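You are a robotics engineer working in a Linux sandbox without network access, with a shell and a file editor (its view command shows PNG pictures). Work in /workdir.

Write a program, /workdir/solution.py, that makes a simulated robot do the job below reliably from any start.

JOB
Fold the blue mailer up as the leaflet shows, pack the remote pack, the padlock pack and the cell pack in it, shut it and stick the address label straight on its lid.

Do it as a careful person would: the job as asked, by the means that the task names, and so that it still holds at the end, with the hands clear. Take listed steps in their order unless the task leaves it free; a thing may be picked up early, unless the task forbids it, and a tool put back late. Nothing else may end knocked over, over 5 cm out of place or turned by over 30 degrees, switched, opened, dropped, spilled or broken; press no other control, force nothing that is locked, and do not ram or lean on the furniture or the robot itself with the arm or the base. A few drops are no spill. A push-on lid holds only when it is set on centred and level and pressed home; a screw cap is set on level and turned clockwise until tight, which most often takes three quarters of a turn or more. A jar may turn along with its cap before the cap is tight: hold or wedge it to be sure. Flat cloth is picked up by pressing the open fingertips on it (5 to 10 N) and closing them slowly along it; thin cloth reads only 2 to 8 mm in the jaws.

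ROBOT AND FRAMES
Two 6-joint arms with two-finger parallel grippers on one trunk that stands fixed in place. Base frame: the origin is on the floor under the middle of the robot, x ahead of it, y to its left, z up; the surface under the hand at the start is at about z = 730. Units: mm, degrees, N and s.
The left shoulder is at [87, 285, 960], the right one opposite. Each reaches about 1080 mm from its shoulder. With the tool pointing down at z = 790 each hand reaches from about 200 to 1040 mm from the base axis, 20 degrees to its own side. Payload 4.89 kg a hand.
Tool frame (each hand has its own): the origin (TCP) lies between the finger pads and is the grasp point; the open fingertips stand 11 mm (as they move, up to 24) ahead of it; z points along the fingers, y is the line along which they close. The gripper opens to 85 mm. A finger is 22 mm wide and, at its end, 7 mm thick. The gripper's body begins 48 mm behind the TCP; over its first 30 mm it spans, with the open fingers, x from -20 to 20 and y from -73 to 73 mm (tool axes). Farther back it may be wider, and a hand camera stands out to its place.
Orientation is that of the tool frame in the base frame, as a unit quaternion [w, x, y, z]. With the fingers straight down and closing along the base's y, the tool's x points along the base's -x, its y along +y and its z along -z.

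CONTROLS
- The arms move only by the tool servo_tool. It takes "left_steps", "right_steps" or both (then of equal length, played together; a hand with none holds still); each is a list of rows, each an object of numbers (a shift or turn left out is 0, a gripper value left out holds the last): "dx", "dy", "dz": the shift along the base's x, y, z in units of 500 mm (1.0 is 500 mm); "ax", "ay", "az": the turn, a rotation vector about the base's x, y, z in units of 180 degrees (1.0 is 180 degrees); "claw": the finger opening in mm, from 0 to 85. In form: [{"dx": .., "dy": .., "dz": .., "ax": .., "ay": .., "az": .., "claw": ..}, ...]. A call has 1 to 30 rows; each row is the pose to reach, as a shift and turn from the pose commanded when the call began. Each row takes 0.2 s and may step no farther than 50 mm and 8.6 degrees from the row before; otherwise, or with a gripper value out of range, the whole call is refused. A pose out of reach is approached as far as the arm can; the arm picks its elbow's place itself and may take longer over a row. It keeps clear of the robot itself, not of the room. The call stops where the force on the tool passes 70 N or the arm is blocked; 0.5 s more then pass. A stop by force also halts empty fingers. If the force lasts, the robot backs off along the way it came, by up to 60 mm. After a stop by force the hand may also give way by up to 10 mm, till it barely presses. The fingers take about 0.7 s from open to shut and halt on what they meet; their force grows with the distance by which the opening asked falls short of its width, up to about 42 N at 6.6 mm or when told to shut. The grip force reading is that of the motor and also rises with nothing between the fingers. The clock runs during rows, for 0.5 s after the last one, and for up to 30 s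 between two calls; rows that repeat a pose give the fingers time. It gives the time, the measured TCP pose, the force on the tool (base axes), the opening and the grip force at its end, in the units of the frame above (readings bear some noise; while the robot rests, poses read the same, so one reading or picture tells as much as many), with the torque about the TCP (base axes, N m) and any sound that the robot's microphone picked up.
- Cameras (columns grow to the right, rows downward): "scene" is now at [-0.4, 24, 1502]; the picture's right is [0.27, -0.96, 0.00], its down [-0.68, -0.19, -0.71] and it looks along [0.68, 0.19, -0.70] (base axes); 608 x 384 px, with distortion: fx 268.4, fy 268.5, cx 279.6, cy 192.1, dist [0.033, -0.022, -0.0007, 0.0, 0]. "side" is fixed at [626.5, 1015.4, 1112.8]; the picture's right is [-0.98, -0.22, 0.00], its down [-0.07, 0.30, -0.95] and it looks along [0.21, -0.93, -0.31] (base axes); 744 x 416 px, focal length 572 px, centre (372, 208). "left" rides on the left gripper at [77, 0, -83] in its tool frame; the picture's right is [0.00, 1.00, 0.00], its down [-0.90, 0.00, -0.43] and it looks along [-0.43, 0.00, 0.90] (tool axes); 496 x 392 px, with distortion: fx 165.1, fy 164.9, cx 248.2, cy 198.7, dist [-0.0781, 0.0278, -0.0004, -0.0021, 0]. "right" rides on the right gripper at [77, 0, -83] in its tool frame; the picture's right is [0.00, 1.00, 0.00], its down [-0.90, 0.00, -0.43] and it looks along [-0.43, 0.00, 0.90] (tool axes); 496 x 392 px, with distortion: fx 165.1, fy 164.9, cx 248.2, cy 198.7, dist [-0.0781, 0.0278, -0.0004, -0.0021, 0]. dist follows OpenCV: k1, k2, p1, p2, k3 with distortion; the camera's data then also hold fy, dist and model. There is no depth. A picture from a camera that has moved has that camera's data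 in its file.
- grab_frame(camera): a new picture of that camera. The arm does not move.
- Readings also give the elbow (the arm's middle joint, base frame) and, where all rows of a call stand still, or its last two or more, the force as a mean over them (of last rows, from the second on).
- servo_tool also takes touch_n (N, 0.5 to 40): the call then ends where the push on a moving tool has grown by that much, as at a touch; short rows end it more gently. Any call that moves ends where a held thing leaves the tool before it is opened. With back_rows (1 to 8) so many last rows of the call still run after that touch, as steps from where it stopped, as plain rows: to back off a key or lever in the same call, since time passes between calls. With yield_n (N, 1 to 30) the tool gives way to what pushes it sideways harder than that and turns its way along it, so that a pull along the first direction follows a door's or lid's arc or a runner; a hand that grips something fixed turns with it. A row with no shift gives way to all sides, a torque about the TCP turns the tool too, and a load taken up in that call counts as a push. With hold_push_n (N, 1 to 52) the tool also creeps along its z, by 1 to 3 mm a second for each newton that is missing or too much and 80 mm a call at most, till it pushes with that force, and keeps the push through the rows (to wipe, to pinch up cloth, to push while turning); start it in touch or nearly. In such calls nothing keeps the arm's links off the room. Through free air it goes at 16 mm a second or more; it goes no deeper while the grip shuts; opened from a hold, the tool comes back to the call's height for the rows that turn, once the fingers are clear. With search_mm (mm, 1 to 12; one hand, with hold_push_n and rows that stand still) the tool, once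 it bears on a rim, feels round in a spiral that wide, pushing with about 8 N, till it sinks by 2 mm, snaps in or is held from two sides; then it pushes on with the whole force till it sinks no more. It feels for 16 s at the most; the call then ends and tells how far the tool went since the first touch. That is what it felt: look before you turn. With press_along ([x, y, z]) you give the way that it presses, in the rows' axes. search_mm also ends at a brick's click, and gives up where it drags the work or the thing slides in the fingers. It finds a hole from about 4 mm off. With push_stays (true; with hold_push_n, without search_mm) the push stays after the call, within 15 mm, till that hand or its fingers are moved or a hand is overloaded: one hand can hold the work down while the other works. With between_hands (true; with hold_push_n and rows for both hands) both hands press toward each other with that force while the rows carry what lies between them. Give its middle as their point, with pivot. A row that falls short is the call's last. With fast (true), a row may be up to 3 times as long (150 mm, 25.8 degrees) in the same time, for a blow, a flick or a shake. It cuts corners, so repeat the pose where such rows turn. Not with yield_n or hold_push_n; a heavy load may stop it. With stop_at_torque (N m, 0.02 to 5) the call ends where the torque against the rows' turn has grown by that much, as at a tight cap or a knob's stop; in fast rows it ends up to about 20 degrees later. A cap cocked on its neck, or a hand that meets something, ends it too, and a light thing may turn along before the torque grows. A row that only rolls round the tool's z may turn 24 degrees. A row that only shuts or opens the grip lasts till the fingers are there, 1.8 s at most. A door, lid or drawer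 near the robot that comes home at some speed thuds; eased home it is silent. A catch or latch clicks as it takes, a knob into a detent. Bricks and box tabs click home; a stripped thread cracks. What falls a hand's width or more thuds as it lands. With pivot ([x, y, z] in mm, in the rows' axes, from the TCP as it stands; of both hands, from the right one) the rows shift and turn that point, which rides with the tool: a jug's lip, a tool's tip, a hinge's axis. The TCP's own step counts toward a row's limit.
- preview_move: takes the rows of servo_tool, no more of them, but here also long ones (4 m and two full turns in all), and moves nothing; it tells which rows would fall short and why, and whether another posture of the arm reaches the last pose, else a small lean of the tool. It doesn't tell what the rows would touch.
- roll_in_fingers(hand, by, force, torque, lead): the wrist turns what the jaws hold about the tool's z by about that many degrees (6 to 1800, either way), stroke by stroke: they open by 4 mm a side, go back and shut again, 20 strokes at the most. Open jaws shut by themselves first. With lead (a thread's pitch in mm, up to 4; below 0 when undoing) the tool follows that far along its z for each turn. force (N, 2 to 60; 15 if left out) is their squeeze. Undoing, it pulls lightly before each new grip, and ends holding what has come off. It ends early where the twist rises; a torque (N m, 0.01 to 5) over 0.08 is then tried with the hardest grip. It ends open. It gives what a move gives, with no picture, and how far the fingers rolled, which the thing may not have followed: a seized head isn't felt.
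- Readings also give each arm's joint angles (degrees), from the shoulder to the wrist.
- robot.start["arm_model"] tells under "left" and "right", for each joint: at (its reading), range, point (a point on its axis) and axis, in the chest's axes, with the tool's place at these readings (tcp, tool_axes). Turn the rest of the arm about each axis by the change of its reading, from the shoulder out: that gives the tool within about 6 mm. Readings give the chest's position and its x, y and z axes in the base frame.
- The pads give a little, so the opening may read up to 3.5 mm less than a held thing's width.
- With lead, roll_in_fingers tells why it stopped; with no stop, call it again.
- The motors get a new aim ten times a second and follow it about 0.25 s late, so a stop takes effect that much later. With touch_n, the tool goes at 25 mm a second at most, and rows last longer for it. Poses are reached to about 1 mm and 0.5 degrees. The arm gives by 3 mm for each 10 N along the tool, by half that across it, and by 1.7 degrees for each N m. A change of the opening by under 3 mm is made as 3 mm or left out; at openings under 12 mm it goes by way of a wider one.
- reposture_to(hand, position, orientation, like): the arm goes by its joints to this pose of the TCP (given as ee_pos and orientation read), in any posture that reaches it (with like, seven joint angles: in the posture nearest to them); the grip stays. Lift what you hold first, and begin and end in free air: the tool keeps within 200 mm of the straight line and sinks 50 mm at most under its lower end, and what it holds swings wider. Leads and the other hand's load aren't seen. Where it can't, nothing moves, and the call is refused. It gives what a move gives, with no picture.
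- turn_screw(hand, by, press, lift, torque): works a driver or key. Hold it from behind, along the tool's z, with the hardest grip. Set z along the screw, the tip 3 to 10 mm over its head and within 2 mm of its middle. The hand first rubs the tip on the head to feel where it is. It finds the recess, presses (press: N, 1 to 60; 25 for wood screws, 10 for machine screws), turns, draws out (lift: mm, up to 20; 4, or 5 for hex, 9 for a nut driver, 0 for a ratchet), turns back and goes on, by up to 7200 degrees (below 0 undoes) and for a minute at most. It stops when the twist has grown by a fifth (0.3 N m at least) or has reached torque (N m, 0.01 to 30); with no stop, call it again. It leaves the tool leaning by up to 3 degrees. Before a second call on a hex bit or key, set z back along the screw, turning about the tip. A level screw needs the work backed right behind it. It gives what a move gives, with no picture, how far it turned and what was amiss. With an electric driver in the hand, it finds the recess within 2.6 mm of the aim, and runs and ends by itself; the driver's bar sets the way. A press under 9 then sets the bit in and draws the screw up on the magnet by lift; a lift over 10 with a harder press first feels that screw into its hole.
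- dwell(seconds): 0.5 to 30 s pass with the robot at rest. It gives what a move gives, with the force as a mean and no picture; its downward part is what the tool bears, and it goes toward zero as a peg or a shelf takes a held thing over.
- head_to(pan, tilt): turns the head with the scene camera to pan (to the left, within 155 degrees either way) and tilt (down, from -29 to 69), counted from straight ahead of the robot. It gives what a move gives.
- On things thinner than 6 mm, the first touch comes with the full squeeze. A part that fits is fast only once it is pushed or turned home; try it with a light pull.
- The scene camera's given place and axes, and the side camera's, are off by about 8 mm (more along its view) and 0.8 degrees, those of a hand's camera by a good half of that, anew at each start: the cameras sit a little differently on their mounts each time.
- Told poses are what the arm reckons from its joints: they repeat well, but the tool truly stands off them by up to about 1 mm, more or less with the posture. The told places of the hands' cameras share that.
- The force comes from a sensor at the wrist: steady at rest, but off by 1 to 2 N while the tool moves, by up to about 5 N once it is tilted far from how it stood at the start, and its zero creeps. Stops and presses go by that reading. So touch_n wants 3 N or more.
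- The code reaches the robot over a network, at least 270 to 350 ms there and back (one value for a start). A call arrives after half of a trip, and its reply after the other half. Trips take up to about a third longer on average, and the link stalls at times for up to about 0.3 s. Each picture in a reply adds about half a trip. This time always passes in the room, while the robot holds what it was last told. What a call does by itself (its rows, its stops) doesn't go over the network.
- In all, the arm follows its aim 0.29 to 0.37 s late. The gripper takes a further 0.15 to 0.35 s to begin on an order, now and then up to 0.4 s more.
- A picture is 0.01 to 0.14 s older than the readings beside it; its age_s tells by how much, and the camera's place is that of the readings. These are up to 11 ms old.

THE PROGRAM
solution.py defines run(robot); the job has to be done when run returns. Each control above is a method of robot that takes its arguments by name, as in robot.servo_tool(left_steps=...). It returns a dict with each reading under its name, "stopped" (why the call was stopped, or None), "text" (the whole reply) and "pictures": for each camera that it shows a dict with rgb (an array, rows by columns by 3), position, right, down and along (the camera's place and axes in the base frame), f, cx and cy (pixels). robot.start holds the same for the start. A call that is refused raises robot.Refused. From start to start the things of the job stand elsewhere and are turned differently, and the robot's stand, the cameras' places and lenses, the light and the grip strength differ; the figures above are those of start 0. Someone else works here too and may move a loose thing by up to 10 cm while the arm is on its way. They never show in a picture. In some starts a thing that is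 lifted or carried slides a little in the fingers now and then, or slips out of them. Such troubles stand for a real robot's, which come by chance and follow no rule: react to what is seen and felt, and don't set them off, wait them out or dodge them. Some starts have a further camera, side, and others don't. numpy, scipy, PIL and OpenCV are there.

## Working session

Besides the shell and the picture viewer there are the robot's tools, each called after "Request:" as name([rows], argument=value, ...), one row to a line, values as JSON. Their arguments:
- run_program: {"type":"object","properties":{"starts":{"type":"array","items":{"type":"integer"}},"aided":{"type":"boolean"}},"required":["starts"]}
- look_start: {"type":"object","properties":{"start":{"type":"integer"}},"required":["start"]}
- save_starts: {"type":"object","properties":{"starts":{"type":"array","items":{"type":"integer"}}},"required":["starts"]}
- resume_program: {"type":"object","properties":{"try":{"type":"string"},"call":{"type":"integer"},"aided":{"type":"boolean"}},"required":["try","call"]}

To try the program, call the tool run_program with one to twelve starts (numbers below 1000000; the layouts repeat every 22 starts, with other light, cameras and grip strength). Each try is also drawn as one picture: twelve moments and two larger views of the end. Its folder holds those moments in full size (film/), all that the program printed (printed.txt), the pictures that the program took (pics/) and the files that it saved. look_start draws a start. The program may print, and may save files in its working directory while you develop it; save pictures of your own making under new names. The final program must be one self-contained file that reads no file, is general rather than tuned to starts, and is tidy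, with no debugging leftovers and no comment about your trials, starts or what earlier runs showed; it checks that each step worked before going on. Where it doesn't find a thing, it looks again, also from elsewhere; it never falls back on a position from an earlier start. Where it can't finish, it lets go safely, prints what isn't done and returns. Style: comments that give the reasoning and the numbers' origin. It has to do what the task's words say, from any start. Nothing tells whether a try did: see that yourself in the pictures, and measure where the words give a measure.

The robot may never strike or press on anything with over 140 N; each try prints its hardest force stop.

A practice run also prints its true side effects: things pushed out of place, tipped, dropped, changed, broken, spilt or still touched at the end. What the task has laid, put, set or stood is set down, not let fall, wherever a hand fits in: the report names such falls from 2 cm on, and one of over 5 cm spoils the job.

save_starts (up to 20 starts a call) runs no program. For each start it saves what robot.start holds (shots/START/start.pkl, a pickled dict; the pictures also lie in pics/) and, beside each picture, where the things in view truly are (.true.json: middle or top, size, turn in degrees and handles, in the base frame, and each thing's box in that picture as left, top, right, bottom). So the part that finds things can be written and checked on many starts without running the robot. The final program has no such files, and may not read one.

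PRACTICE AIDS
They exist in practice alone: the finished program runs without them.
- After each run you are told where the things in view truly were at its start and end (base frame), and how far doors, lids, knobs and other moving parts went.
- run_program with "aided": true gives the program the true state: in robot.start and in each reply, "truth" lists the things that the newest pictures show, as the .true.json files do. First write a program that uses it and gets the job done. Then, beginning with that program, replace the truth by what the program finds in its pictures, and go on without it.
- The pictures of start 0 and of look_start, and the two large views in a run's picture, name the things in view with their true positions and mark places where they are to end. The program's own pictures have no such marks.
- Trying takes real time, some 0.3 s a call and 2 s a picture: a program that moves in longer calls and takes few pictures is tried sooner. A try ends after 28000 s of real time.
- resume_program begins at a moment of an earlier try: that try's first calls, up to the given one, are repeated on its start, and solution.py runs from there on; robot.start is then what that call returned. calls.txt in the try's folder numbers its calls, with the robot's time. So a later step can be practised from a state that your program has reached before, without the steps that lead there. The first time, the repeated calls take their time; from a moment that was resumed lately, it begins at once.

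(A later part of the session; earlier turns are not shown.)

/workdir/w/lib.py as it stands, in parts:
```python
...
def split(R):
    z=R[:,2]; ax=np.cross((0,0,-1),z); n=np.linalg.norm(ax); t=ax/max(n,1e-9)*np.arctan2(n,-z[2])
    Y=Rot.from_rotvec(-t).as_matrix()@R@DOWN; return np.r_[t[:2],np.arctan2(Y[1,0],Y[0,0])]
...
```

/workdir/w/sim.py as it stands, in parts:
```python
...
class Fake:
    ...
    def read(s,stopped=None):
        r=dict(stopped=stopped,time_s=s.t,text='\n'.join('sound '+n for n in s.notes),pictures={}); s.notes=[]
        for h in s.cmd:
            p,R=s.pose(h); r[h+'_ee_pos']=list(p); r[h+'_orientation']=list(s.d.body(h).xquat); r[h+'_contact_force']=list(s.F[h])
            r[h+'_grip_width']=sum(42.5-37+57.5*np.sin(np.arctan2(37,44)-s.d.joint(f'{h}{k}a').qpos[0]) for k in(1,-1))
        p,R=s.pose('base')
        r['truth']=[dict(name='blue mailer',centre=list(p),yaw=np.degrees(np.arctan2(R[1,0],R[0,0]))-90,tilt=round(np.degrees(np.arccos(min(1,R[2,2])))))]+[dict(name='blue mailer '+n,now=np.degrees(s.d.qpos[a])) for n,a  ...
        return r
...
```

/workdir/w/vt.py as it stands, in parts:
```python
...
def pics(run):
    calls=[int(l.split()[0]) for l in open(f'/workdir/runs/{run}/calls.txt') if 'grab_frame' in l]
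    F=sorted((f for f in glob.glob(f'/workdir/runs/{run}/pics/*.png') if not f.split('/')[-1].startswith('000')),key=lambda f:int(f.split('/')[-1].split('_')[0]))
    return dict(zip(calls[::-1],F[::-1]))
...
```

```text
truly, at the start (base frame, mm): blue mailer middle [742.0, 211.0, 731.0], turned -62.0 degrees; remote pack middle [671.0, 32.0, 739.0], turned 67.0 degrees; blue mailer inside top [745.0, 213.0, 733.0], turned -62.0 degrees; padlock pack middle [775.0, -34.0, 738.0], turned 85.0 degrees; cell pack middle [976.0, 58.0, 738.0], turned -58.0 degrees; address label middle [851.0, 463.0, 806.0], turned -62.0 degrees; blue mailer left inner wall middle [651.0, 382.0, 731.0], turned to -0.0 degrees (shut 90.0, open 0.0); blue mailer left wall top middle [667.0, 352.0, 731.0], turned to -0.0 degrees (shut 90.0, open 0.0); blue mailer left outer wall middle [684.0, 322.0, 731.0], turned to -0.0 degrees (shut 90.0, open 0.0); blue mailer left back ear middle [762.0, 349.0, 731.0], turned to 0.0 degrees (shut 90.0, open 0.0); blue mailer left lid wing middle [838.0, 381.0, 731.0], turned to 0.0 degrees (shut 90.0, open 0.0); green lead middle [727.0, -120.0, 734.0]; blue mailer left front ear middle [617.0, 273.0, 731.0], turned to -0.0 degrees (shut 90.0, open 0.0); black lead middle [727.0, -225.0, 734.0]; label feeder middle [905.0, 492.0, 767.0], turned -62.0 degrees; blue mailer back wall middle [815.0, 250.0, 731.0], turned to -0.0 degrees (shut 90.0, open 0.0)
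truly, at the end (base frame, mm): blue mailer middle [688.0, 218.0, 731.0], turned -89.0 degrees; remote pack middle [694.0, 270.0, 742.0], turned 91.0 degrees; blue mailer inside top [692.0, 218.0, 733.0], turned -89.0 degrees; padlock pack middle [696.0, 163.0, 741.0], turned 93.0 degrees; cell pack middle [694.0, 215.0, 741.0], turned -88.0 degrees; address label middle [689.0, 221.0, 794.0], turned -86.0 degrees; blue mailer left wall top middle [686.0, 308.0, 794.0], turned to 94.6 degrees (shut 90.0, open 0.0); blue mailer left front ear middle [657.0, 308.0, 762.0], turned to 89.4 degrees (shut 90.0, open 0.0); blue mailer left outer wall middle [686.0, 312.0, 763.0], turned to 89.6 degrees (shut 90.0, open 0.0); blue mailer left lid wing middle [688.0, 298.0, 769.0], turned to 94.5 degrees (shut 90.0, open 0.0); blue mailer left inner wall middle [686.0, 305.0, 763.0], turned to 84.7 degrees (shut 90.0, open 0.0); blue mailer left back ear middle [714.0, 309.0, 761.0], turned to 89.5 degrees (shut 90.0, open 0.0); white lead middle [726.0, -330.0, 734.0]; blue mailer lid middle [688.0, 218.0, 792.0], turned to 91.5 degrees (shut 90.0, open 0.0); blue mailer front wall middle [636.0, 217.0, 763.0], turned to 89.2 degrees (shut 90.0, open 0.0); blue mailer tuck flap middle [639.0, 217.0, 762.0], turned to 88.1 degrees (shut 90.0, open 0.0)
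truly, parts that move: blue mailer left inner wall turns from 90 (shut) to 0 (open) degrees: -0 at the start, -0 to 101.4 on the way, 84.7 at the end; blue mailer left wall top turns from 90 (shut) to 0 (open) degrees: -0 at the start, -0 to 99.5 on the way, 94.6 at the end; blue mailer left outer wall turns from 90 (shut) to 0 (open) degrees: -0 at the start, -0 to 90.4 on the way, 89.6 at the end; blue mailer left back ear turns from 90 (shut) to 0 (open) degrees: 0 at the start, -12.6 to 172 on the way, 89.5 at the end; blue mailer left lid wing turns from 90 (shut) to 0 (open) degrees: 0 at the start, -0.4 to 164.2 on the way, 94.5 at the end; blue mailer left front ear turns from 90 (shut) to 0 (open) degrees: -0 at the start, -0 to 171.2 on the way, 89.4 at the end; blue mailer back wall turns from 90 (shut) to 0 (open) degrees: -0 at the start, -0 to 148.7 on the way, 91.2 at the end; blue mailer lid turns from 90 (shut) to 0 (open) degrees: -0 at the start, -48.3 to 91.5 on the way, 91.5 at the end
The label lies 4 mm from the middle of the lid, turned by 2 degrees.
The mailer is folded, packed, shut and labelled.

start 155: the program ran to its end; ended at 877 s after 442 calls; force stops 0; side effects: none; picture: runs/070_start155/film.png
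truly, at the start (base frame, mm): blue mailer middle [754.0, 283.0, 731.0], turned -104.0 degrees; remote pack middle [760.0, -53.0, 739.0], turned 91.0 degrees; blue mailer inside top [758.0, 282.0, 733.0], turned -104.0 degrees; padlock pack middle [923.0, 15.0, 738.0], turned -31.0 degrees; cell pack middle [1010.0, 44.0, 738.0], turned 101.0 degrees; address label middle [970.0, 467.0, 806.0], turned -76.0 degrees; blue mailer left front ear middle [701.0, 412.0, 731.0], turned to -0.0 degrees (shut 90.0, open 0.0); blue mailer front wall middle [674.0, 302.0, 731.0], turned to 0.0 degrees (shut 90.0, open 0.0); blue mailer left wall top middle [791.0, 439.0, 731.0], turned to -0.0 degrees (shut 90.0, open 0.0); blue mailer left outer wall middle [783.0, 405.0, 731.0], turned to -0.0 degrees (shut 90.0, open 0.0); blue mailer right inner wall middle [709.0, 95.0, 731.0], turned to -0.0 degrees (shut 90.0, open 0.0); blue mailer left inner wall middle [799.0, 472.0, 731.0], turned to -0.0 degrees (shut 90.0, open 0.0); green lead middle [777.0, -120.0, 734.0]; blue mailer right wall top middle [717.0, 128.0, 731.0], turned to -0.0 degrees (shut 90.0, open 0.0); blue mailer right front ear middle [648.0, 193.0, 731.0], turned to -0.0 degrees (shut 90.0, open 0.0); blue mailer right outer wall middle [725.0, 162.0, 731.0], turned to -0.0 degrees (shut 90.0, open 0.0)
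truly, at the end (base frame, mm): blue mailer middle [720.0, 220.0, 731.0], turned -89.0 degrees; remote pack middle [721.0, 270.0, 742.0], turned 93.0 degrees; blue mailer inside top [724.0, 220.0, 733.0], turned -89.0 degrees; padlock pack middle [725.0, 169.0, 741.0], turned -90.0 degrees; cell pack middle [725.0, 217.0, 741.0], turned 92.0 degrees; address label middle [723.0, 223.0, 794.0], turned -90.0 degrees; blue mailer left wall top middle [719.0, 310.0, 794.0], turned to 92.4 degrees (shut 90.0, open 0.0); blue mailer left front ear middle [690.0, 309.0, 762.0], turned to 89.4 degrees (shut 90.0, open 0.0); blue mailer left outer wall middle [719.0, 313.0, 763.0], turned to 89.6 degrees (shut 90.0, open 0.0); blue mailer left lid wing middle [721.0, 300.0, 769.0], turned to 93.9 degrees (shut 90.0, open 0.0); blue mailer left inner wall middle [719.0, 306.0, 764.0], turned to 86.9 degrees (shut 90.0, open 0.0); blue mailer left back ear middle [747.0, 310.0, 761.0], turned to 89.5 degrees (shut 90.0, open 0.0); blue mailer lid middle [720.0, 220.0, 792.0], turned to 91.5 degrees (shut 90.0, open 0.0); white lead middle [776.0, -330.0, 734.0]; blue mailer front wall middle [668.0, 219.0, 763.0], turned to 89.2 degrees (shut 90.0, open 0.0); blue mailer tuck flap middle [671.0, 219.0, 762.0], turned to 88.1 degrees (shut 90.0, open 0.0)
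truly, parts that move: blue mailer left front ear turns from 90 (shut) to 0 (open) degrees: -0 at the start, -0 to 172 on the way, 89.4 at the end; blue mailer front wall turns from 90 (shut) to 0 (open) degrees: 0 at the start, 0 to 96.7 on the way, 89.2 at the end; blue mailer left wall top turns from 90 (shut) to 0 (open) degrees: -0 at the start, -0 to 99.3 on the way, 92.4 at the end; blue mailer left outer wall turns from 90 (shut) to 0 (open) degrees: -0 at the start, -0 to 90.4 on the way, 89.6 at the end; blue mailer right inner wall turns from 90 (shut) to 0 (open) degrees: -0 at the start, -0 to 109.5 on the way, 88 at the end; blue mailer left inner wall turns from 90 (shut) to 0 (open) degrees: -0 at the start, -0 to 109.7 on the way, 86.9 at the end; blue mailer right wall top turns from 90 (shut) to 0 (open) degrees: -0 at the start, -0 to 98.5 on the way, 91.3 at the end; blue mailer right front ear turns from 90 (shut) to 0 (open) degrees: -0 at the start, -0 to 172 on the way, 89.4 at the end
The label lies 3 mm from the middle of the lid, turned by -0 degrees.
The mailer is folded, packed, shut and labelled.

start 156: the program ran to its end; ended at 1052 s after 494 calls; force stops 0; side effects: none; picture: runs/070_start156/film.png
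truly, at the start (base frame, mm): blue mailer middle [773.0, 171.0, 731.0], turned -91.0 degrees; remote pack middle [723.0, -89.0, 739.0], turned -84.0 degrees; blue mailer inside top [777.0, 171.0, 733.0], turned -91.0 degrees; padlock pack middle [910.0, 0.0, 738.0], turned 45.0 degrees; cell pack middle [658.0, 10.0, 738.0], turned -90.0 degrees; address label middle [926.0, 446.0, 806.0], turned -72.0 degrees; blue mailer left front ear middle [694.0, 285.0, 731.0], turned to -0.0 degrees (shut 90.0, open 0.0); green lead middle [727.0, -170.0, 734.0]; blue mailer left inner wall middle [777.0, 365.0, 731.0], turned to -0.0 degrees (shut 90.0, open 0.0); blue mailer left wall top middle [776.0, 331.0, 731.0], turned to -0.0 degrees (shut 90.0, open 0.0); black lead middle [727.0, -275.0, 734.0]; blue mailer left outer wall middle [776.0, 296.0, 731.0], turned to -0.0 degrees (shut 90.0, open 0.0); blue mailer front wall middle [690.0, 173.0, 731.0], turned to 0.0 degrees (shut 90.0, open 0.0); blue mailer right inner wall middle [769.0, -23.0, 731.0], turned to -0.0 degrees (shut 90.0, open 0.0); blue mailer right front ear middle [689.0, 60.0, 731.0], turned to -0.0 degrees (shut 90.0, open 0.0); green plug middle [828.0, -144.0, 737.0], turned -90.0 degrees
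truly, at the end (base frame, mm): blue mailer middle [795.0, 223.0, 731.0], turned -85.0 degrees; remote pack middle [783.0, 283.0, 742.0], turned -85.0 degrees; blue mailer inside top [799.0, 223.0, 733.0], turned -85.0 degrees; padlock pack middle [792.0, 165.0, 741.0], turned -86.0 degrees; cell pack middle [789.0, 220.0, 741.0], turned -85.0 degrees; address label middle [926.0, 446.0, 806.0], turned -72.0 degrees; blue mailer left lid wing middle [788.0, 303.0, 814.0], turned to 92.6 degrees (shut 90.0, open 0.0); white lead middle [727.0, -380.0, 734.0]; blue mailer left wall top middle [788.0, 312.0, 794.0], turned to 94.1 degrees (shut 90.0, open 0.0); blue mailer left front ear middle [759.0, 310.0, 762.0], turned to 89.4 degrees (shut 90.0, open 0.0); blue mailer tuck flap middle [753.0, 219.0, 852.0], turned to 75.7 degrees (shut 90.0, open 0.0); blue mailer left outer wall middle [787.0, 316.0, 763.0], turned to 89.6 degrees (shut 90.0, open 0.0); blue mailer left inner wall middle [788.0, 309.0, 763.0], turned to 85.2 degrees (shut 90.0, open 0.0); blue mailer left back ear middle [816.0, 315.0, 761.0], turned to 89.5 degrees (shut 90.0, open 0.0); black lead middle [727.0, -275.0, 734.0]; white plug middle [817.0, -406.0, 737.0], turned -90.0 degrees
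truly, parts that move: blue mailer left front ear turns from 90 (shut) to 0 (open) degrees: -0 at the start, -0 to 171.2 on the way, 89.4 at the end; blue mailer left inner wall turns from 90 (shut) to 0 (open) degrees: -0 at the start, -0 to 104.1 on the way, 85.2 at the end; blue mailer left wall top turns from 90 (shut) to 0 (open) degrees: -0 at the start, -0 to 99.2 on the way, 94.1 at the end; blue mailer left outer wall turns from 90 (shut) to 0 (open) degrees: -0 at the start, -0 to 90.4 on the way, 89.6 at the end; blue mailer front wall turns from 90 (shut) to 0 (open) degrees: 0 at the start, 0 to 96.6 on the way, 89.6 at the end; blue mailer right inner wall turns from 90 (shut) to 0 (open) degrees: -0 at the start, -0 to 108.5 on the way, 88.1 at the end; blue mailer right front ear turns from 90 (shut) to 0 (open) degrees: -0 at the start, -0 to 172 on the way, 89.4 at the end; blue mailer back wall turns from 90 (shut) to 0 (open) degrees: -0 at the start, -0 to 148.4 on the way, 90.3 at the end
Could not shut the lid: the lid panel stands at 45 degrees.
Could not shut the lid: a wing has caught on its wall.
Could not shut the lid: a wing has caught on its wall.
Could not shut the lid: a wing has caught on its wall.
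Could not shut the lid: a wing has caught on its wall.
Could not shut the lid: a wing has caught on its wall.
Could not shut the lid: a wing has caught on its wall.
Could not shut the lid: a wing has caught on its wall.
Not done: shut the lid; lay the label on the lid; press the label down

start 157: the program ran to its end; ended at 949 s after 481 calls; force stops 0; side effects: none; picture: runs/070_start157/film.png
truly, at the start (base frame, mm): blue mailer middle [752.0, 160.0, 731.0], turned -103.0 degrees; remote pack middle [691.0, -87.0, 739.0], turned -99.0 degrees; blue mailer inside top [756.0, 160.0, 733.0], turned -103.0 degrees; padlock pack middle [924.0, -86.0, 738.0], turned 93.0 degrees; cell pack middle [839.0, -70.0, 738.0], turned 85.0 degrees; address label middle [914.0, 462.0, 806.0], turned -98.0 degrees; green lead middle [727.0, -170.0, 734.0]; blue mailer right inner wall middle [709.0, -28.0, 731.0], turned to -0.0 degrees (shut 90.0, open 0.0); blue mailer right wall top middle [716.0, 5.0, 731.0], turned to -0.0 degrees (shut 90.0, open 0.0); blue mailer right front ear middle [647.0, 69.0, 731.0], turned to -0.0 degrees (shut 90.0, open 0.0); black lead middle [726.0, -275.0, 734.0]; blue mailer left front ear middle [698.0, 288.0, 731.0], turned to -0.0 degrees (shut 90.0, open 0.0); blue mailer right outer wall middle [724.0, 39.0, 731.0], turned to -0.0 degrees (shut 90.0, open 0.0); blue mailer front wall middle [672.0, 179.0, 731.0], turned to 0.0 degrees (shut 90.0, open 0.0); green plug middle [828.0, -144.0, 737.0], turned -90.0 degrees; green plug middle [828.0, -196.0, 737.0], turned -90.0 degrees
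truly, at the end (base frame, mm): blue mailer middle [688.0, 217.0, 731.0], turned -89.0 degrees; remote pack middle [695.0, 270.0, 742.0], turned -90.0 degrees; blue mailer inside top [692.0, 217.0, 733.0], turned -89.0 degrees; padlock pack middle [695.0, 165.0, 741.0], turned 91.0 degrees; cell pack middle [694.0, 214.0, 741.0], turned 92.0 degrees; address label middle [689.0, 220.0, 794.0], turned -90.0 degrees; blue mailer left wall top middle [687.0, 307.0, 794.0], turned to 93.5 degrees (shut 90.0, open 0.0); blue mailer left front ear middle [657.0, 306.0, 762.0], turned to 89.4 degrees (shut 90.0, open 0.0); blue mailer left outer wall middle [686.0, 310.0, 763.0], turned to 89.6 degrees (shut 90.0, open 0.0); blue mailer left lid wing middle [688.0, 297.0, 769.0], turned to 93.4 degrees (shut 90.0, open 0.0); blue mailer left inner wall middle [687.0, 303.0, 763.0], turned to 85.8 degrees (shut 90.0, open 0.0); blue mailer left back ear middle [715.0, 307.0, 761.0], turned to 89.5 degrees (shut 90.0, open 0.0); white lead middle [726.0, -380.0, 734.0]; blue mailer lid middle [688.0, 217.0, 792.0], turned to 91.5 degrees (shut 90.0, open 0.0); black lead middle [726.0, -275.0, 734.0]; blue mailer front wall middle [636.0, 216.0, 763.0], turned to 89.3 degrees (shut 90.0, open 0.0)
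truly, parts that move: blue mailer right inner wall turns from 90 (shut) to 0 (open) degrees: -0 at the start, -0 to 109.6 on the way, 87.8 at the end; blue mailer right wall top turns from 90 (shut) to 0 (open) degrees: -0 at the start, -0 to 98.9 on the way, 91.5 at the end; blue mailer right front ear turns from 90 (shut) to 0 (open) degrees: -0 at the start, -0 to 172 on the way, 89.4 at the end; blue mailer left front ear turns from 90 (shut) to 0 (open) degrees: -0 at the start, -0 to 172 on the way, 89.4 at the end; blue mailer right outer wall turns from 90 (shut) to 0 (open) degrees: -0 at the start, -0 to 90.4 on the way, 89.6 at the end; blue mailer front wall turns from 90 (shut) to 0 (open) degrees: 0 at the start, 0 to 95.8 on the way, 89.3 at the end; blue mailer left outer wall turns from 90 (shut) to 0 (open) degrees: -0 at the start, -0 to 90.4 on the way, 89.6 at the end; blue mailer back wall turns from 90 (shut) to 0 (open) degrees: -0 at the start, -0 to 148.7 on the way, 91.1 at the end
The label lies 4 mm from the middle of the lid, turned by -1 degrees.
The mailer is folded, packed, shut and labelled.

start 170: the program ran to its end; ended at 931 s after 459 calls; force stops 0; side effects: none; picture: runs/070_start170/film.png
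truly, at the start (base frame, mm): blue mailer middle [787.0, 301.0, 731.0], turned -68.0 degrees; remote pack middle [729.0, 35.0, 739.0], turned -31.0 degrees; blue mailer inside top [790.0, 302.0, 733.0], turned -68.0 degrees; padlock pack middle [820.0, 8.0, 738.0], turned -107.0 degrees; cell pack middle [986.0, 86.0, 738.0], turned 153.0 degrees; address label middle [938.0, 551.0, 806.0], turned -79.0 degrees; blue mailer left wall top middle [727.0, 449.0, 731.0], turned to -0.0 degrees (shut 90.0, open 0.0); blue mailer left inner wall middle [714.0, 481.0, 731.0], turned to -0.0 degrees (shut 90.0, open 0.0); blue mailer left front ear middle [669.0, 375.0, 731.0], turned to -0.0 degrees (shut 90.0, open 0.0); blue mailer left outer wall middle [740.0, 417.0, 731.0], turned to -0.0 degrees (shut 90.0, open 0.0); blue mailer left back ear middle [820.0, 436.0, 731.0], turned to 0.0 degrees (shut 90.0, open 0.0); blue mailer front wall middle [710.0, 270.0, 731.0], turned to 0.0 degrees (shut 90.0, open 0.0); blue mailer back wall middle [864.0, 332.0, 731.0], turned to -0.0 degrees (shut 90.0, open 0.0); blue mailer left lid wing middle [900.0, 460.0, 731.0], turned to 0.0 degrees (shut 90.0, open 0.0); black lead middle [777.0, -175.0, 734.0]; green lead middle [777.0, -70.0, 734.0]
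truly, at the end (base frame, mm): blue mailer middle [726.0, 224.0, 731.0], turned -91.0 degrees; remote pack middle [731.0, 275.0, 742.0], turned -90.0 degrees; blue mailer inside top [730.0, 224.0, 733.0], turned -91.0 degrees; padlock pack middle [731.0, 172.0, 741.0], turned -91.0 degrees; cell pack middle [731.0, 221.0, 741.0], turned 90.0 degrees; address label middle [731.0, 227.0, 794.0], turned -90.0 degrees; blue mailer left wall top middle [728.0, 315.0, 794.0], turned to 91.3 degrees (shut 90.0, open 0.0); blue mailer left front ear middle [699.0, 315.0, 762.0], turned to 89.4 degrees (shut 90.0, open 0.0); blue mailer left outer wall middle [728.0, 318.0, 763.0], turned to 89.6 degrees (shut 90.0, open 0.0); blue mailer left lid wing middle [729.0, 305.0, 769.0], turned to 93.6 degrees (shut 90.0, open 0.0); blue mailer left inner wall middle [728.0, 311.0, 764.0], turned to 88.1 degrees (shut 90.0, open 0.0); blue mailer left back ear middle [756.0, 314.0, 761.0], turned to 89.5 degrees (shut 90.0, open 0.0); blue mailer lid middle [727.0, 224.0, 792.0], turned to 91.5 degrees (shut 90.0, open 0.0); blue mailer front wall middle [674.0, 225.0, 763.0], turned to 89.3 degrees (shut 90.0, open 0.0); blue mailer tuck flap middle [677.0, 225.0, 762.0], turned to 88.1 degrees (shut 90.0, open 0.0); white lead middle [776.0, -280.0, 734.0]
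truly, parts that move: blue mailer left wall top turns from 90 (shut) to 0 (open) degrees: -0 at the start, -0 to 99.5 on the way, 91.3 at the end; blue mailer left inner wall turns from 90 (shut) to 0 (open) degrees: -0 at the start, -0 to 109.5 on the way, 88.1 at the end; blue mailer left front ear turns from 90 (shut) to 0 (open) degrees: -0 at the start, -0 to 171.1 on the way, 89.4 at the end; blue mailer left outer wall turns from 90 (shut) to 0 (open) degrees: -0 at the start, -0 to 90.4 on the way, 89.6 at the end; blue mailer left back ear turns from 90 (shut) to 0 (open) degrees: 0 at the start, -12.3 to 172 on the way, 89.5 at the end; blue mailer front wall turns from 90 (shut) to 0 (open) degrees: 0 at the start, 0 to 95.7 on the way, 89.3 at the end; blue mailer back wall turns from 90 (shut) to 0 (open) degrees: -0 at the start, -0 to 148.6 on the way, 91.2 at the end; blue mailer left lid wing turns from 90 (shut) to 0 (open) degrees: 0 at the start, -0.9 to 162 on the way, 93.6 at the end
The label lies 4 mm from the middle of the lid, turned by 0 degrees.
The mailer is folded, packed, shut and labelled.

start 172: the program ran to its end; ended at 858 s after 439 calls; force stops 0; side effects: none; picture: runs/070_start172/film.png
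truly, at the start (base frame, mm): blue mailer middle [720.0, 237.0, 731.0], turned -75.0 degrees; remote pack middle [879.0, 20.0, 739.0], turned -121.0 degrees; blue mailer inside top [724.0, 238.0, 733.0], turned -75.0 degrees; padlock pack middle [779.0, -25.0, 738.0], turned -76.0 degrees; cell pack middle [967.0, 62.0, 738.0], turned 1.0 degrees; address label middle [878.0, 468.0, 806.0], turned -76.0 degrees; blue mailer left front ear middle [612.0, 324.0, 731.0], turned to -0.0 degrees (shut 90.0, open 0.0); green lead middle [727.0, -120.0, 734.0]; blue mailer left inner wall middle [669.0, 424.0, 731.0], turned to -0.0 degrees (shut 90.0, open 0.0); blue mailer left wall top middle [678.0, 391.0, 731.0], turned to -0.0 degrees (shut 90.0, open 0.0); blue mailer left outer wall middle [688.0, 357.0, 731.0], turned to -0.0 degrees (shut 90.0, open 0.0); black lead middle [727.0, -225.0, 734.0]; green plug middle [828.0, -94.0, 737.0], turned -90.0 degrees; green plug middle [828.0, -146.0, 737.0], turned -90.0 degrees; blue mailer right front ear middle [672.0, 107.0, 731.0], turned to -0.0 degrees (shut 90.0, open 0.0); blue mailer front wall middle [641.0, 215.0, 731.0], turned to 0.0 degrees (shut 90.0, open 0.0)
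truly, at the end (base frame, mm): blue mailer middle [648.0, 209.0, 731.0], turned -90.0 degrees; remote pack middle [654.0, 264.0, 742.0], turned -91.0 degrees; blue mailer inside top [652.0, 209.0, 733.0], turned -90.0 degrees; padlock pack middle [655.0, 156.0, 741.0], turned -89.0 degrees; cell pack middle [653.0, 206.0, 741.0], turned -90.0 degrees; address label middle [878.0, 468.0, 806.0], turned -76.0 degrees; blue mailer left wall top middle [648.0, 299.0, 794.0], turned to 93.9 degrees (shut 90.0, open 0.0); blue mailer left lid wing middle [644.0, 290.0, 782.0], turned to 93.1 degrees (shut 90.0, open 0.0); blue mailer left outer wall middle [648.0, 303.0, 763.0], turned to 89.6 degrees (shut 90.0, open 0.0); blue mailer left front ear middle [619.0, 299.0, 762.0], turned to 89.5 degrees (shut 90.0, open 0.0); blue mailer left inner wall middle [648.0, 295.0, 763.0], turned to 85.4 degrees (shut 90.0, open 0.0); blue mailer left back ear middle [676.0, 299.0, 761.0], turned to 89.5 degrees (shut 90.0, open 0.0); white lead middle [726.0, -330.0, 734.0]; blue mailer lid middle [649.0, 209.0, 805.0], turned to 77.1 degrees (shut 90.0, open 0.0); blue mailer tuck flap middle [600.0, 209.0, 787.0], turned to 100.6 degrees (shut 90.0, open 0.0); blue mailer front wall middle [596.0, 209.0, 763.0], turned to 90.0 degrees (shut 90.0, open 0.0)
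truly, parts that move: blue mailer left front ear turns from 90 (shut) to 0 (open) degrees: -0 at the start, -0 to 171.1 on the way, 89.5 at the end; blue mailer left inner wall turns from 90 (shut) to 0 (open) degrees: -0 at the start, -0 to 109.5 on the way, 85.4 at the end; blue mailer left wall top turns from 90 (shut) to 0 (open) degrees: -0 at the start, -0 to 99.5 on the way, 93.9 at the end; blue mailer left outer wall turns from 90 (shut) to 0 (open) degrees: -0 at the start, -0 to 90.4 on the way, 89.6 at the end; blue mailer right front ear turns from 90 (shut) to 0 (open) degrees: -0 at the start, -0 to 172 on the way, 89.5 at the end; blue mailer front wall turns from 90 (shut) to 0 (open) degrees: 0 at the start, 0 to 94.7 on the way, 90 at the end; blue mailer left back ear turns from 90 (shut) to 0 (open) degrees: 0 at the start, -12.5 to 172 on the way, 89.5 at the end; blue mailer back wall turns from 90 (shut) to 0 (open) degrees: -0 at the start, -0 to 148.7 on the way, 91.2 at the end
Could not shut the lid: the lid panel stands at 73 degrees.
Could not shut the lid: the lid panel stands at 78 degrees.
Could not shut the lid: the mailer stands too near the edge.
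Could not shut the lid: the mailer stands too near the edge.
Could not shut the lid: the mailer stands too near the edge.
Could not shut the lid: the mailer stands too near the edge.
Could not shut the lid: the mailer stands too near the edge.
Could not shut the lid: the mailer stands too near the edge.
Not done: shut the lid; lay the label on the lid; press the label down
```

```bash
cd /workdir; cat w/v5.py; cat p/6_pack.py | sed -n 255,384p; for s in 156 172; do ls runs/070_start$s/pics/*.png | xargs -n1 basename | tr '\n' ' ' | sed 's/.png//g'; echo; done
```

```text
exec(open('/workdir/w/vt.py').read())
I=[]
for a in sys.argv[1:]:
    r,n=a.split(':'); 
    f=pics(r)[int(n)] if n.isdigit() else sorted(glob.glob(f'/workdir/runs/{r}/film/*'))[int(n[1:])]
    im=cv2.imread(f); im=cv2.resize(im,None,fx=480/im.shape[0],fy=480/im.shape[0],interpolation=cv2.INTER_CUBIC); cv2.putText(im,a,(5,20),0,.6,(0,255,0),2); I.append(im)
sheet(I,2 if len(I)<=4 else 3)
        if not self.holds(grasp):
            raise Trouble(f'the {grasp.name} is not in the {NAME[grasp.hand]} hand')

    def set_down(self, grasp, state, narrow=False):
        """Lower till the pack stands, and let go. Returns whether it got all the way down.

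        A finger thickens by 0.4 mm with each millimetre from its end. In the narrow gap between two packs the
        fingers therefore stop 5 mm short and barely open, or they would wedge those two apart. A skewed grasp may
        have caught the pack corner to corner, so the fingers open from where they really are."""
        arms, (lift, play) = self.arms, (5, 3) if narrow else (-2, 7)
        opening = min(max(grasp.width, arms.width(grasp.hand)) + play, 85)
        arms.move(grasp.hand, grasp.pose(state, grasp.shut, lift), step=4, touch_n=4, loaded=True)
        if arms.tip(grasp.hand)[2] > Frame(state).p[2] + 4 + 11 * sind(grasp.tilt) + 10:
            return False
        arms.grip(grasp.hand, opening, wait=3)
        arms.move(grasp.hand, grasp.pose(state, opening, 30), step=12)
        return True

    def park(self, name):
        scene = self.scene
        grasp, lift, place = self.plan_parking(name)
        self.travel(-grasp.hand, REST[-grasp.hand])
        if not self.seen_from_above(grasp):
            return
        with self.picked(grasp, lift, grasp.squared(scene.packs[name])):
            self.carry(grasp, [grasp.pose(place, grasp.shut, z) for z in (lift, 12)])
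            if not self.set_down(grasp, place):
                raise Trouble(f'the {name} came down on something')
        scene.packs[name], self.parked[name] = place, (grasp.hand, place)
        self.travel(grasp.hand, REST[grasp.hand])

    def is_awkward(self, name):
        """Whether a pack lies in the blank's way (by more than a 7 mm corner), or could not be fetched once the lid
        is up. Where the right hand has parked it, it is neither."""
        scene, state = self.scene, self.scene.packs[name]
        return self.parked_by(name) != RIGHT and ((scene.table.under(PACKS[name][0], state) & self.taken).sum() > 12
                                                  or not self.packing_grasp(name, state, scene.home, 6))

    def make_room(self):
        scene = self.scene
        if not scene.home:
            self.choose_home()
        for _ in range(10):
            awkward = list(filter(self.is_awkward, PACKS))
            if not awkward:
                break
            self.park(min(awkward, key=lambda name: scene.packs[name]['x']))
        else:
            raise Trouble('the packs could not be cleared out of the way')
        for hand in NAME:
            self.travel(hand, REST[hand])

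    def seen_inside(self, name, v, radius=24):
        """A pack's place (u, v) in the mailer, looked for near v; None if it doesn't show there.
        The mailer is measured in the same picture, so that the camera's own error drops out."""
        scene = self.scene
        view = scene.view_from(RIGHT, scene.frame().tip((5, v / 2 - 15, 110), rx(8) @ ry(-TILT) @ DOWN, 85))
        box, share = scene.measure(scene.box, view, blueness(view), ())
        if share > .4:
            scene.box = box
        state, sure = scene.table.locate(*PACKS[name], [view], {**scene.frame().state(5, v), 'z': BOARD}, radius)
        u, v, _ = scene.frame().local(placed(state)[1])
        return (u, v) if sure > .3 and abs(u) < 35 and abs(v) < 72 else None

    def put_in(self, name):
        arms, scene = self.arms, self.scene
        for _ in range(5):
            grasp = self.packing_grasp(name, scene.packs[name], scene.box, 2)
            if not grasp:
                self.park(name)
            elif self.seen_from_above(grasp):
                break
        else:
            raise Trouble(f'the {name} could not be taken')
        with self.picked(grasp, LOW, grasp.facing(scene.frame().state(5, -185))):
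            self.carry(grasp, self.route(grasp, scene.packs[name], scene.box)[1:])
            scene.look(LEFT)
            gate, berth = ({**grasp.facing(scene.frame().state(5, v)), 'z': BOARD} for v in (-165, BERTHS[name][0]))
            self.begun.add(name)
            self.carry(grasp, [grasp.pose(s, grasp.shut, HIGH - BOARD) for s in (gate, berth)])
            if not self.set_down(grasp, berth, narrow=len(scene.packs) == 1):
                raise Trouble(f'the {name} caught on the way into the mailer')
        arms.move(RIGHT, grasp.pose(berth, grasp.width + 7, 80))

    def push_across(self, name, place):
        """Push a pack on to its berth with the shut fingers. The light mailer slides along by up to half of the
        way, so it takes a look after each push. Returns the place where the pack was last seen."""
        arms, goal = self.arms, BERTHS[name][1]
        way = np.sign(goal)
        reach = way * (PACKS[name][0].size[1] / 2 + 12.5)   # a finger's thickness at the height of a pack's top

        def finger(v, z):       # leaning, its tapered back meets the pack 4 degrees askew; the turn makes that good
            return self.scene.frame().tip((np.clip(place[0], -5, 8), v, z), rz(4 * way) @ ry(-TILT) @ DOWN, 0)
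        for _ in range(5):
            if not place or way * (goal - place[1]) < 2:
                break
            start = place[1] - reach - 4 * way
            if abs(start) > 45:     # the fingers' links would meet the wall
                break
            arms.move(RIGHT, [finger(start, 90), finger(start, 40)], wait=3)
            arms.move(RIGHT, finger(start, 10), step=10)
            arms.move(RIGHT, finger(goal - reach, 10), step=5, wait=1)
            arms.move(RIGHT, [finger(goal - 1.3 * reach, 10), finger(goal - 1.3 * reach, 90)])
            place = self.seen_inside(name, goal, 50)
        return place

    def step_aside(self):
        self.arms.move(RIGHT, self.scene.frame().tip((5, -170, 130), ry(-TILT) @ DOWN, 85))

    def stow(self, name):
        first, last = BERTHS[name]
        self.folded = True
        self.folding.bring_home()
        place = None
        if name in self.begun:      # it may have slipped out over the mailer, or caught on an earlier pack
            self.step_aside()
            place = self.seen_inside(name, 0, 75)
            for other in BERTHS:
                if not place and other not in self.scene.packs:
                    self.push_across(other, self.seen_inside(other, BERTHS[other][1]))
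            self.step_aside()
        if not place:
            self.put_in(name)
            place = self.seen_inside(name, first)
        if last != first:
            place = self.push_across(name, place)
        if not place:
            raise Trouble(f'the {name} does not show in the mailer')
        self.step_aside()
        del self.scene.packs[name]
000_left 000_right 000_scene 000_side 004_left 006_left 009_left 011_left 015_right 018_right 020_right 023_right 025_right 042_right 068_right 096_right 113_left 127_left 142_right 155_right 162_right 164_right 170_right 179_right 187_right 227_right 229_left 233_left 242_left 270_left 272_left 276_right 283_left 291_right 297_right 304_right 310_right 316_right 323_right 326_left 329_right 336_left 344_right 350_right 357_right 360_left 363_right 370_left 378_right 381_right 394_left 402_left 407_left 419_right 423_left 429_right 435_left 442_left 448_right 458_left 464_right 474_left 480_right 489_left 496_right 505_left 512_right 521_left 527_right 537_left 543_right 
000_left 000_right 000_scene 000_side 004_left 006_left 009_left 011_left 015_right 018_right 020_right 023_right 025_right 043_right 071_right 107_right 124_left 137_left 149_left 164_right 177_right 184_right 186_right 192_right 201_right 209_right 248_right 250_left 255_left 263_left 293_left 295_left 298_right 305_left 313_right 319_right 326_right 329_left 332_right 339_left 347_right 353_right 359_right 363_left 366_right 373_left 381_right 384_right 397_left 405_left 410_left 422_right 426_left 432_right 439_left 446_left 451_left 457_left 464_left 470_left 476_left 482_left 489_left 
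```

View /workdir/runs/070_start156/film.png

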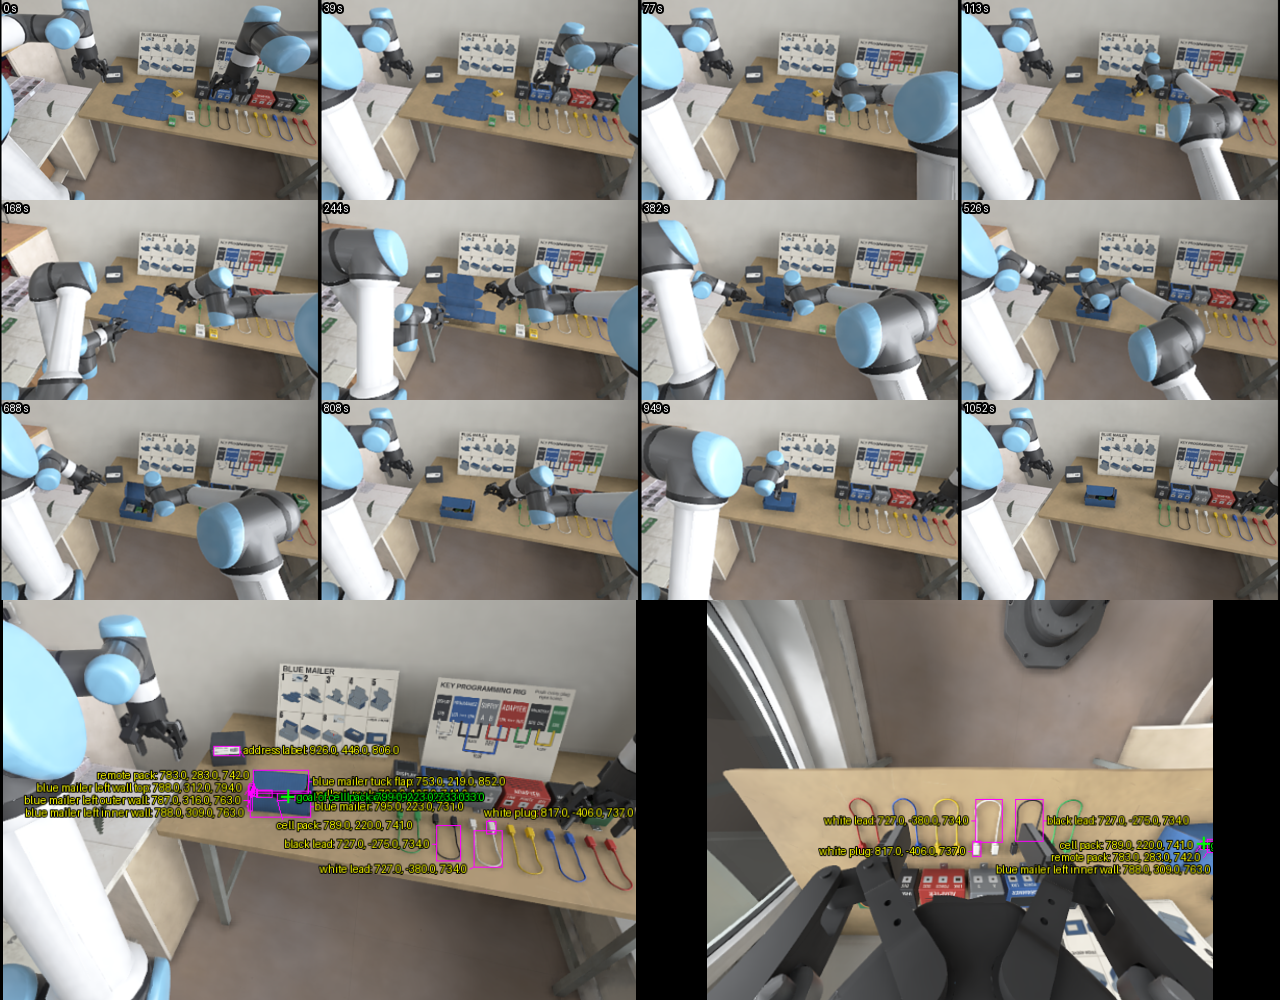

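```bash
cd /workdir && python w/v5.py 070_start156:357 070_start156:419 070_start156:423 070_start156:429 070_start156:435 070_start156:442; sed -n 420,450p runs/070_start156/calls.txt | tr '\n' ';'
```

```text
420 855.8 s servo_tool;421 856.1 s grab_frame;422 860.9 s servo_tool;423 863.7 s servo_tool;424 866.5 s servo_tool;425 869.9 s servo_tool;426 873.2 s servo_tool;427 873.5 s grab_frame;428 876.1 s servo_tool;429 877.6 s servo_tool;430 879.8 s servo_tool;431 882.9 s servo_tool;432 886.7 s servo_tool;433 888.2 s servo_tool;434 893.6 s servo_tool;435 895.7 s servo_tool;436 896.0 s grab_frame;437 901.1 s servo_tool;438 903.8 s servo_tool;439 906.6 s servo_tool;440 909.3 s servo_tool;441 912.7 s servo_tool;442 913.0 s grab_frame;443 915.8 s servo_tool;444 917.4 s servo_tool;445 919.4 s servo_tool;446 922.5 s servo_tool;447 926.1 s servo_tool;448 927.7 s servo_tool;449 933.0 s servo_tool;450 935.2 s servo_tool;Traceback (most recent call last):
  File "/workdir/w/v5.py", line 5, in <module>
    f=pics(r)[int(n)] if n.isdigit() else sorted(glob.glob(f'/workdir/runs/{r}/film/*'))[int(n[1:])]
      ~~~~~~~^^^^^^^^
KeyError: 357
```

View /workdir/w/m.jpg

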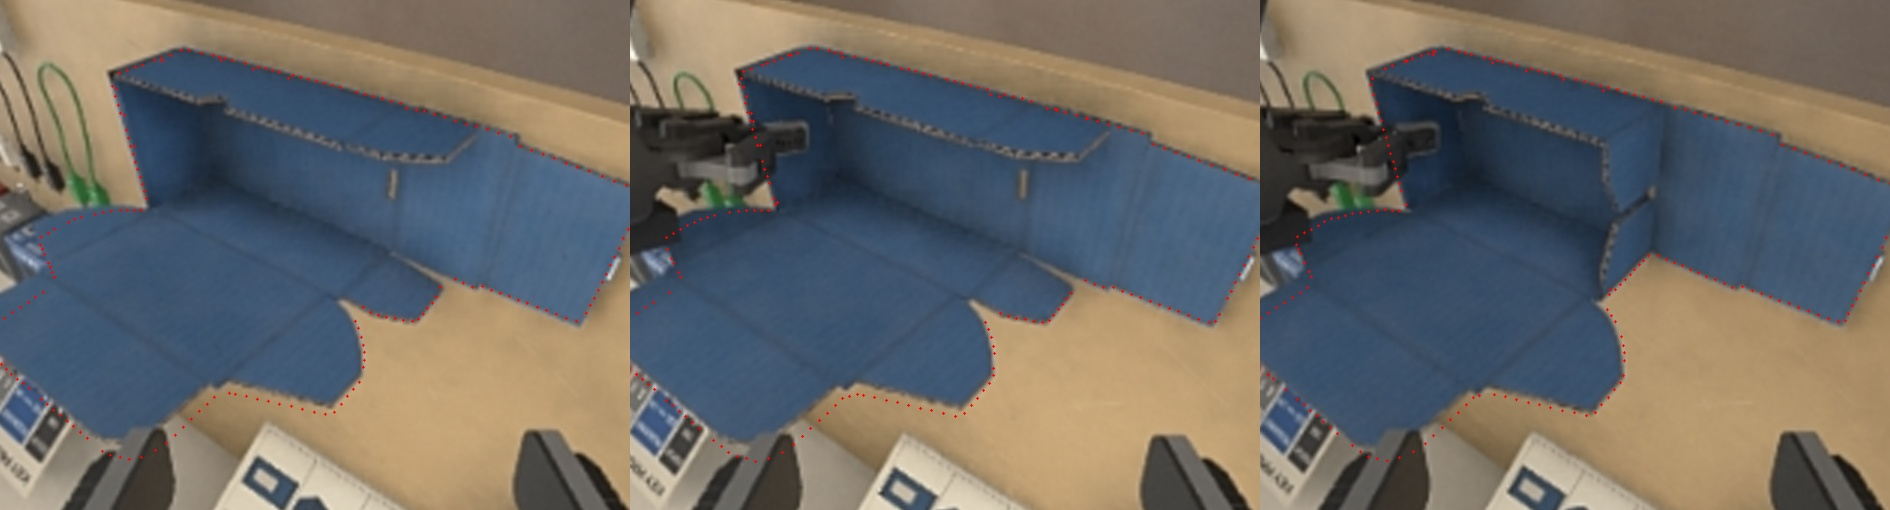

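```bash
cd /workdir && cat w/vt.py | head -40; python - <<'E'
exec(open('/workdir/w/vt.py').read())
for r in ('070_start156','070_start172'):
    print([(k,v.split('/')[-1][:-4]) for k,v in pics(r).items() if k>270])
E
```

```text
import sys,json,glob,time; import numpy as np,cv2
np.set_printoptions(precision=2,suppress=True,linewidth=200)
for f in sorted(glob.glob('/workdir/p/[0-9]*.py')): exec(open(f).read())
def pic(f):
    c=json.load(open(f.replace('.png','.json'))); c['rgb']=cv2.imread(f)[:,:,::-1].copy(); return c
def truth(n):
    T={}
    for f in glob.glob(f'/workdir/shots/{n%22}/pics/*.true.json'):
        d=json.load(open(f)); d=d if isinstance(d,list) else d['things']
        for t in d: T[t['name']]=t
    return T
def overlay(view,things,k=2):
    im=cv2.resize(np.uint8(view.rgb)[:,:,::-1],None,fx=k,fy=k,interpolation=cv2.INTER_CUBIC)
    for shape,state in things:
        i,xy,n=view.silhouette(shape.faces(state))
        for p in xy: cv2.circle(im,(int((p[0]+.5)*k),int((p[1]+.5)*k)),1,(0,0,255),-1)
    return im
def sheet(I,cols,f='/workdir/w/m.jpg'):
    h=max(i.shape[0] for i in I); w=max(i.shape[1] for i in I)
    I=[cv2.copyMakeBorder(i,0,h-i.shape[0],0,w-i.shape[1],0) for i in I]; I=I+[I[0]*0]*(-len(I)%cols)
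    cv2.imwrite(f,np.vstack([np.hstack(I[i:i+cols]) for i in range(0,len(I),cols)]))
fs=lambda s:' '.join(f'{k if isinstance(k,str) else k[0]+"LR"[k[1]<0]}={v:.1f}' for k,v in s.items())
import pickle
def survey(n):
    V,T=pickle.load(open(f'/workdir/runs/030_start{n}/views.pk','rb')); M={'left':np.zeros(6),'right':np.zeros(6)}
    return [(t,View(c,p,M[c])) for t,c,p in V],T,M
SV=(3,7,10,11,14,17,19,21)

def crop(v,shape,st,k=4,r=45):
    c=v.project(placed(st)[1]+(0,0,8)); im=overlay(v,[(shape,st)],k); return cv2.getRectSubPix(im,(2*r*k,int(1.5*r*k)),tuple(map(float,(c+.5)*k)))

def pics(run):
    calls=[int(l.split()[0]) for l in open(f'/workdir/runs/{run}/calls.txt') if 'grab_frame' in l]
    F=sorted((f for f in glob.glob(f'/workdir/runs/{run}/pics/*.png') if not f.split('/')[-1].startswith('000')),key=lambda f:int(f.split('/')[-1].split('_')[0]))
    return dict(zip(calls[::-1],F[::-1]))
def looks(run):
    P=pics(run); out={}
    for f in sorted(glob.glob(f'/workdir/runs/{run}/look*.pk')):
        n=int(re.findall(r'(\d+)\.pk',f)[0]); state,cam,mount,loose,tr=pickle.load(open(f,'rb')); out[n]=(View(cam,pic(P[n]),mount),state,loose,tr)
    return out
[(487, '543_right'), (481, '537_left'), (472, '527_right'), (466, '521_left'), (457, '512_right'), (451, '505_left'), (442, '496_right'), (436, '489_left'), (427, '480_right'), (421, '474_left'), (412, '464_right'), (406, '458_left'), (397, '448_right'), (391, '442_left'), (385, '435_left'), (379, '429_right'), (373, '423_left'), (369, '419_right'), (358, '407_left'), (354, '402_left'), (346, '394_left'), (334, '381_right'), (331, '378_right'), (324, '370_left'), (317, '363_right'), (314, '360_left'), (311, '357_right'), (305, '350_right'), (299, '344_right'), (292, '336_left'), (285, '329_right'), (282, '326_left'),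 (279, '323_right'), (273, '316_right')]
[(435, '489_left'), (429, '482_left'), (423, '476_left'), (417, '470_left'), (411, '464_left'), (405, '457_left'), (399, '451_left'), (394, '446_left'), (388, '439_left'), (381, '432_right'), (375, '426_left'), (371, '422_right'), (360, '410_left'), (356, '405_left'), (348, '397_left'), (336, '384_right'), (333, '381_right'), (326, '373_left'), (319, '366_right'), (316, '363_left'), (313, '359_right'), (307, '353_right'), (301, '347_right'), (294, '339_left'), (287, '332_right'), (284, '329_left'), (281, '326_right'), (275, '319_right')]
```

```bash
cd /workdir && python w/v5.py 070_start156:311 070_start156:369 070_start156:373 070_start156:379 070_start156:385 070_start156:391
```

```text
(no output)
```

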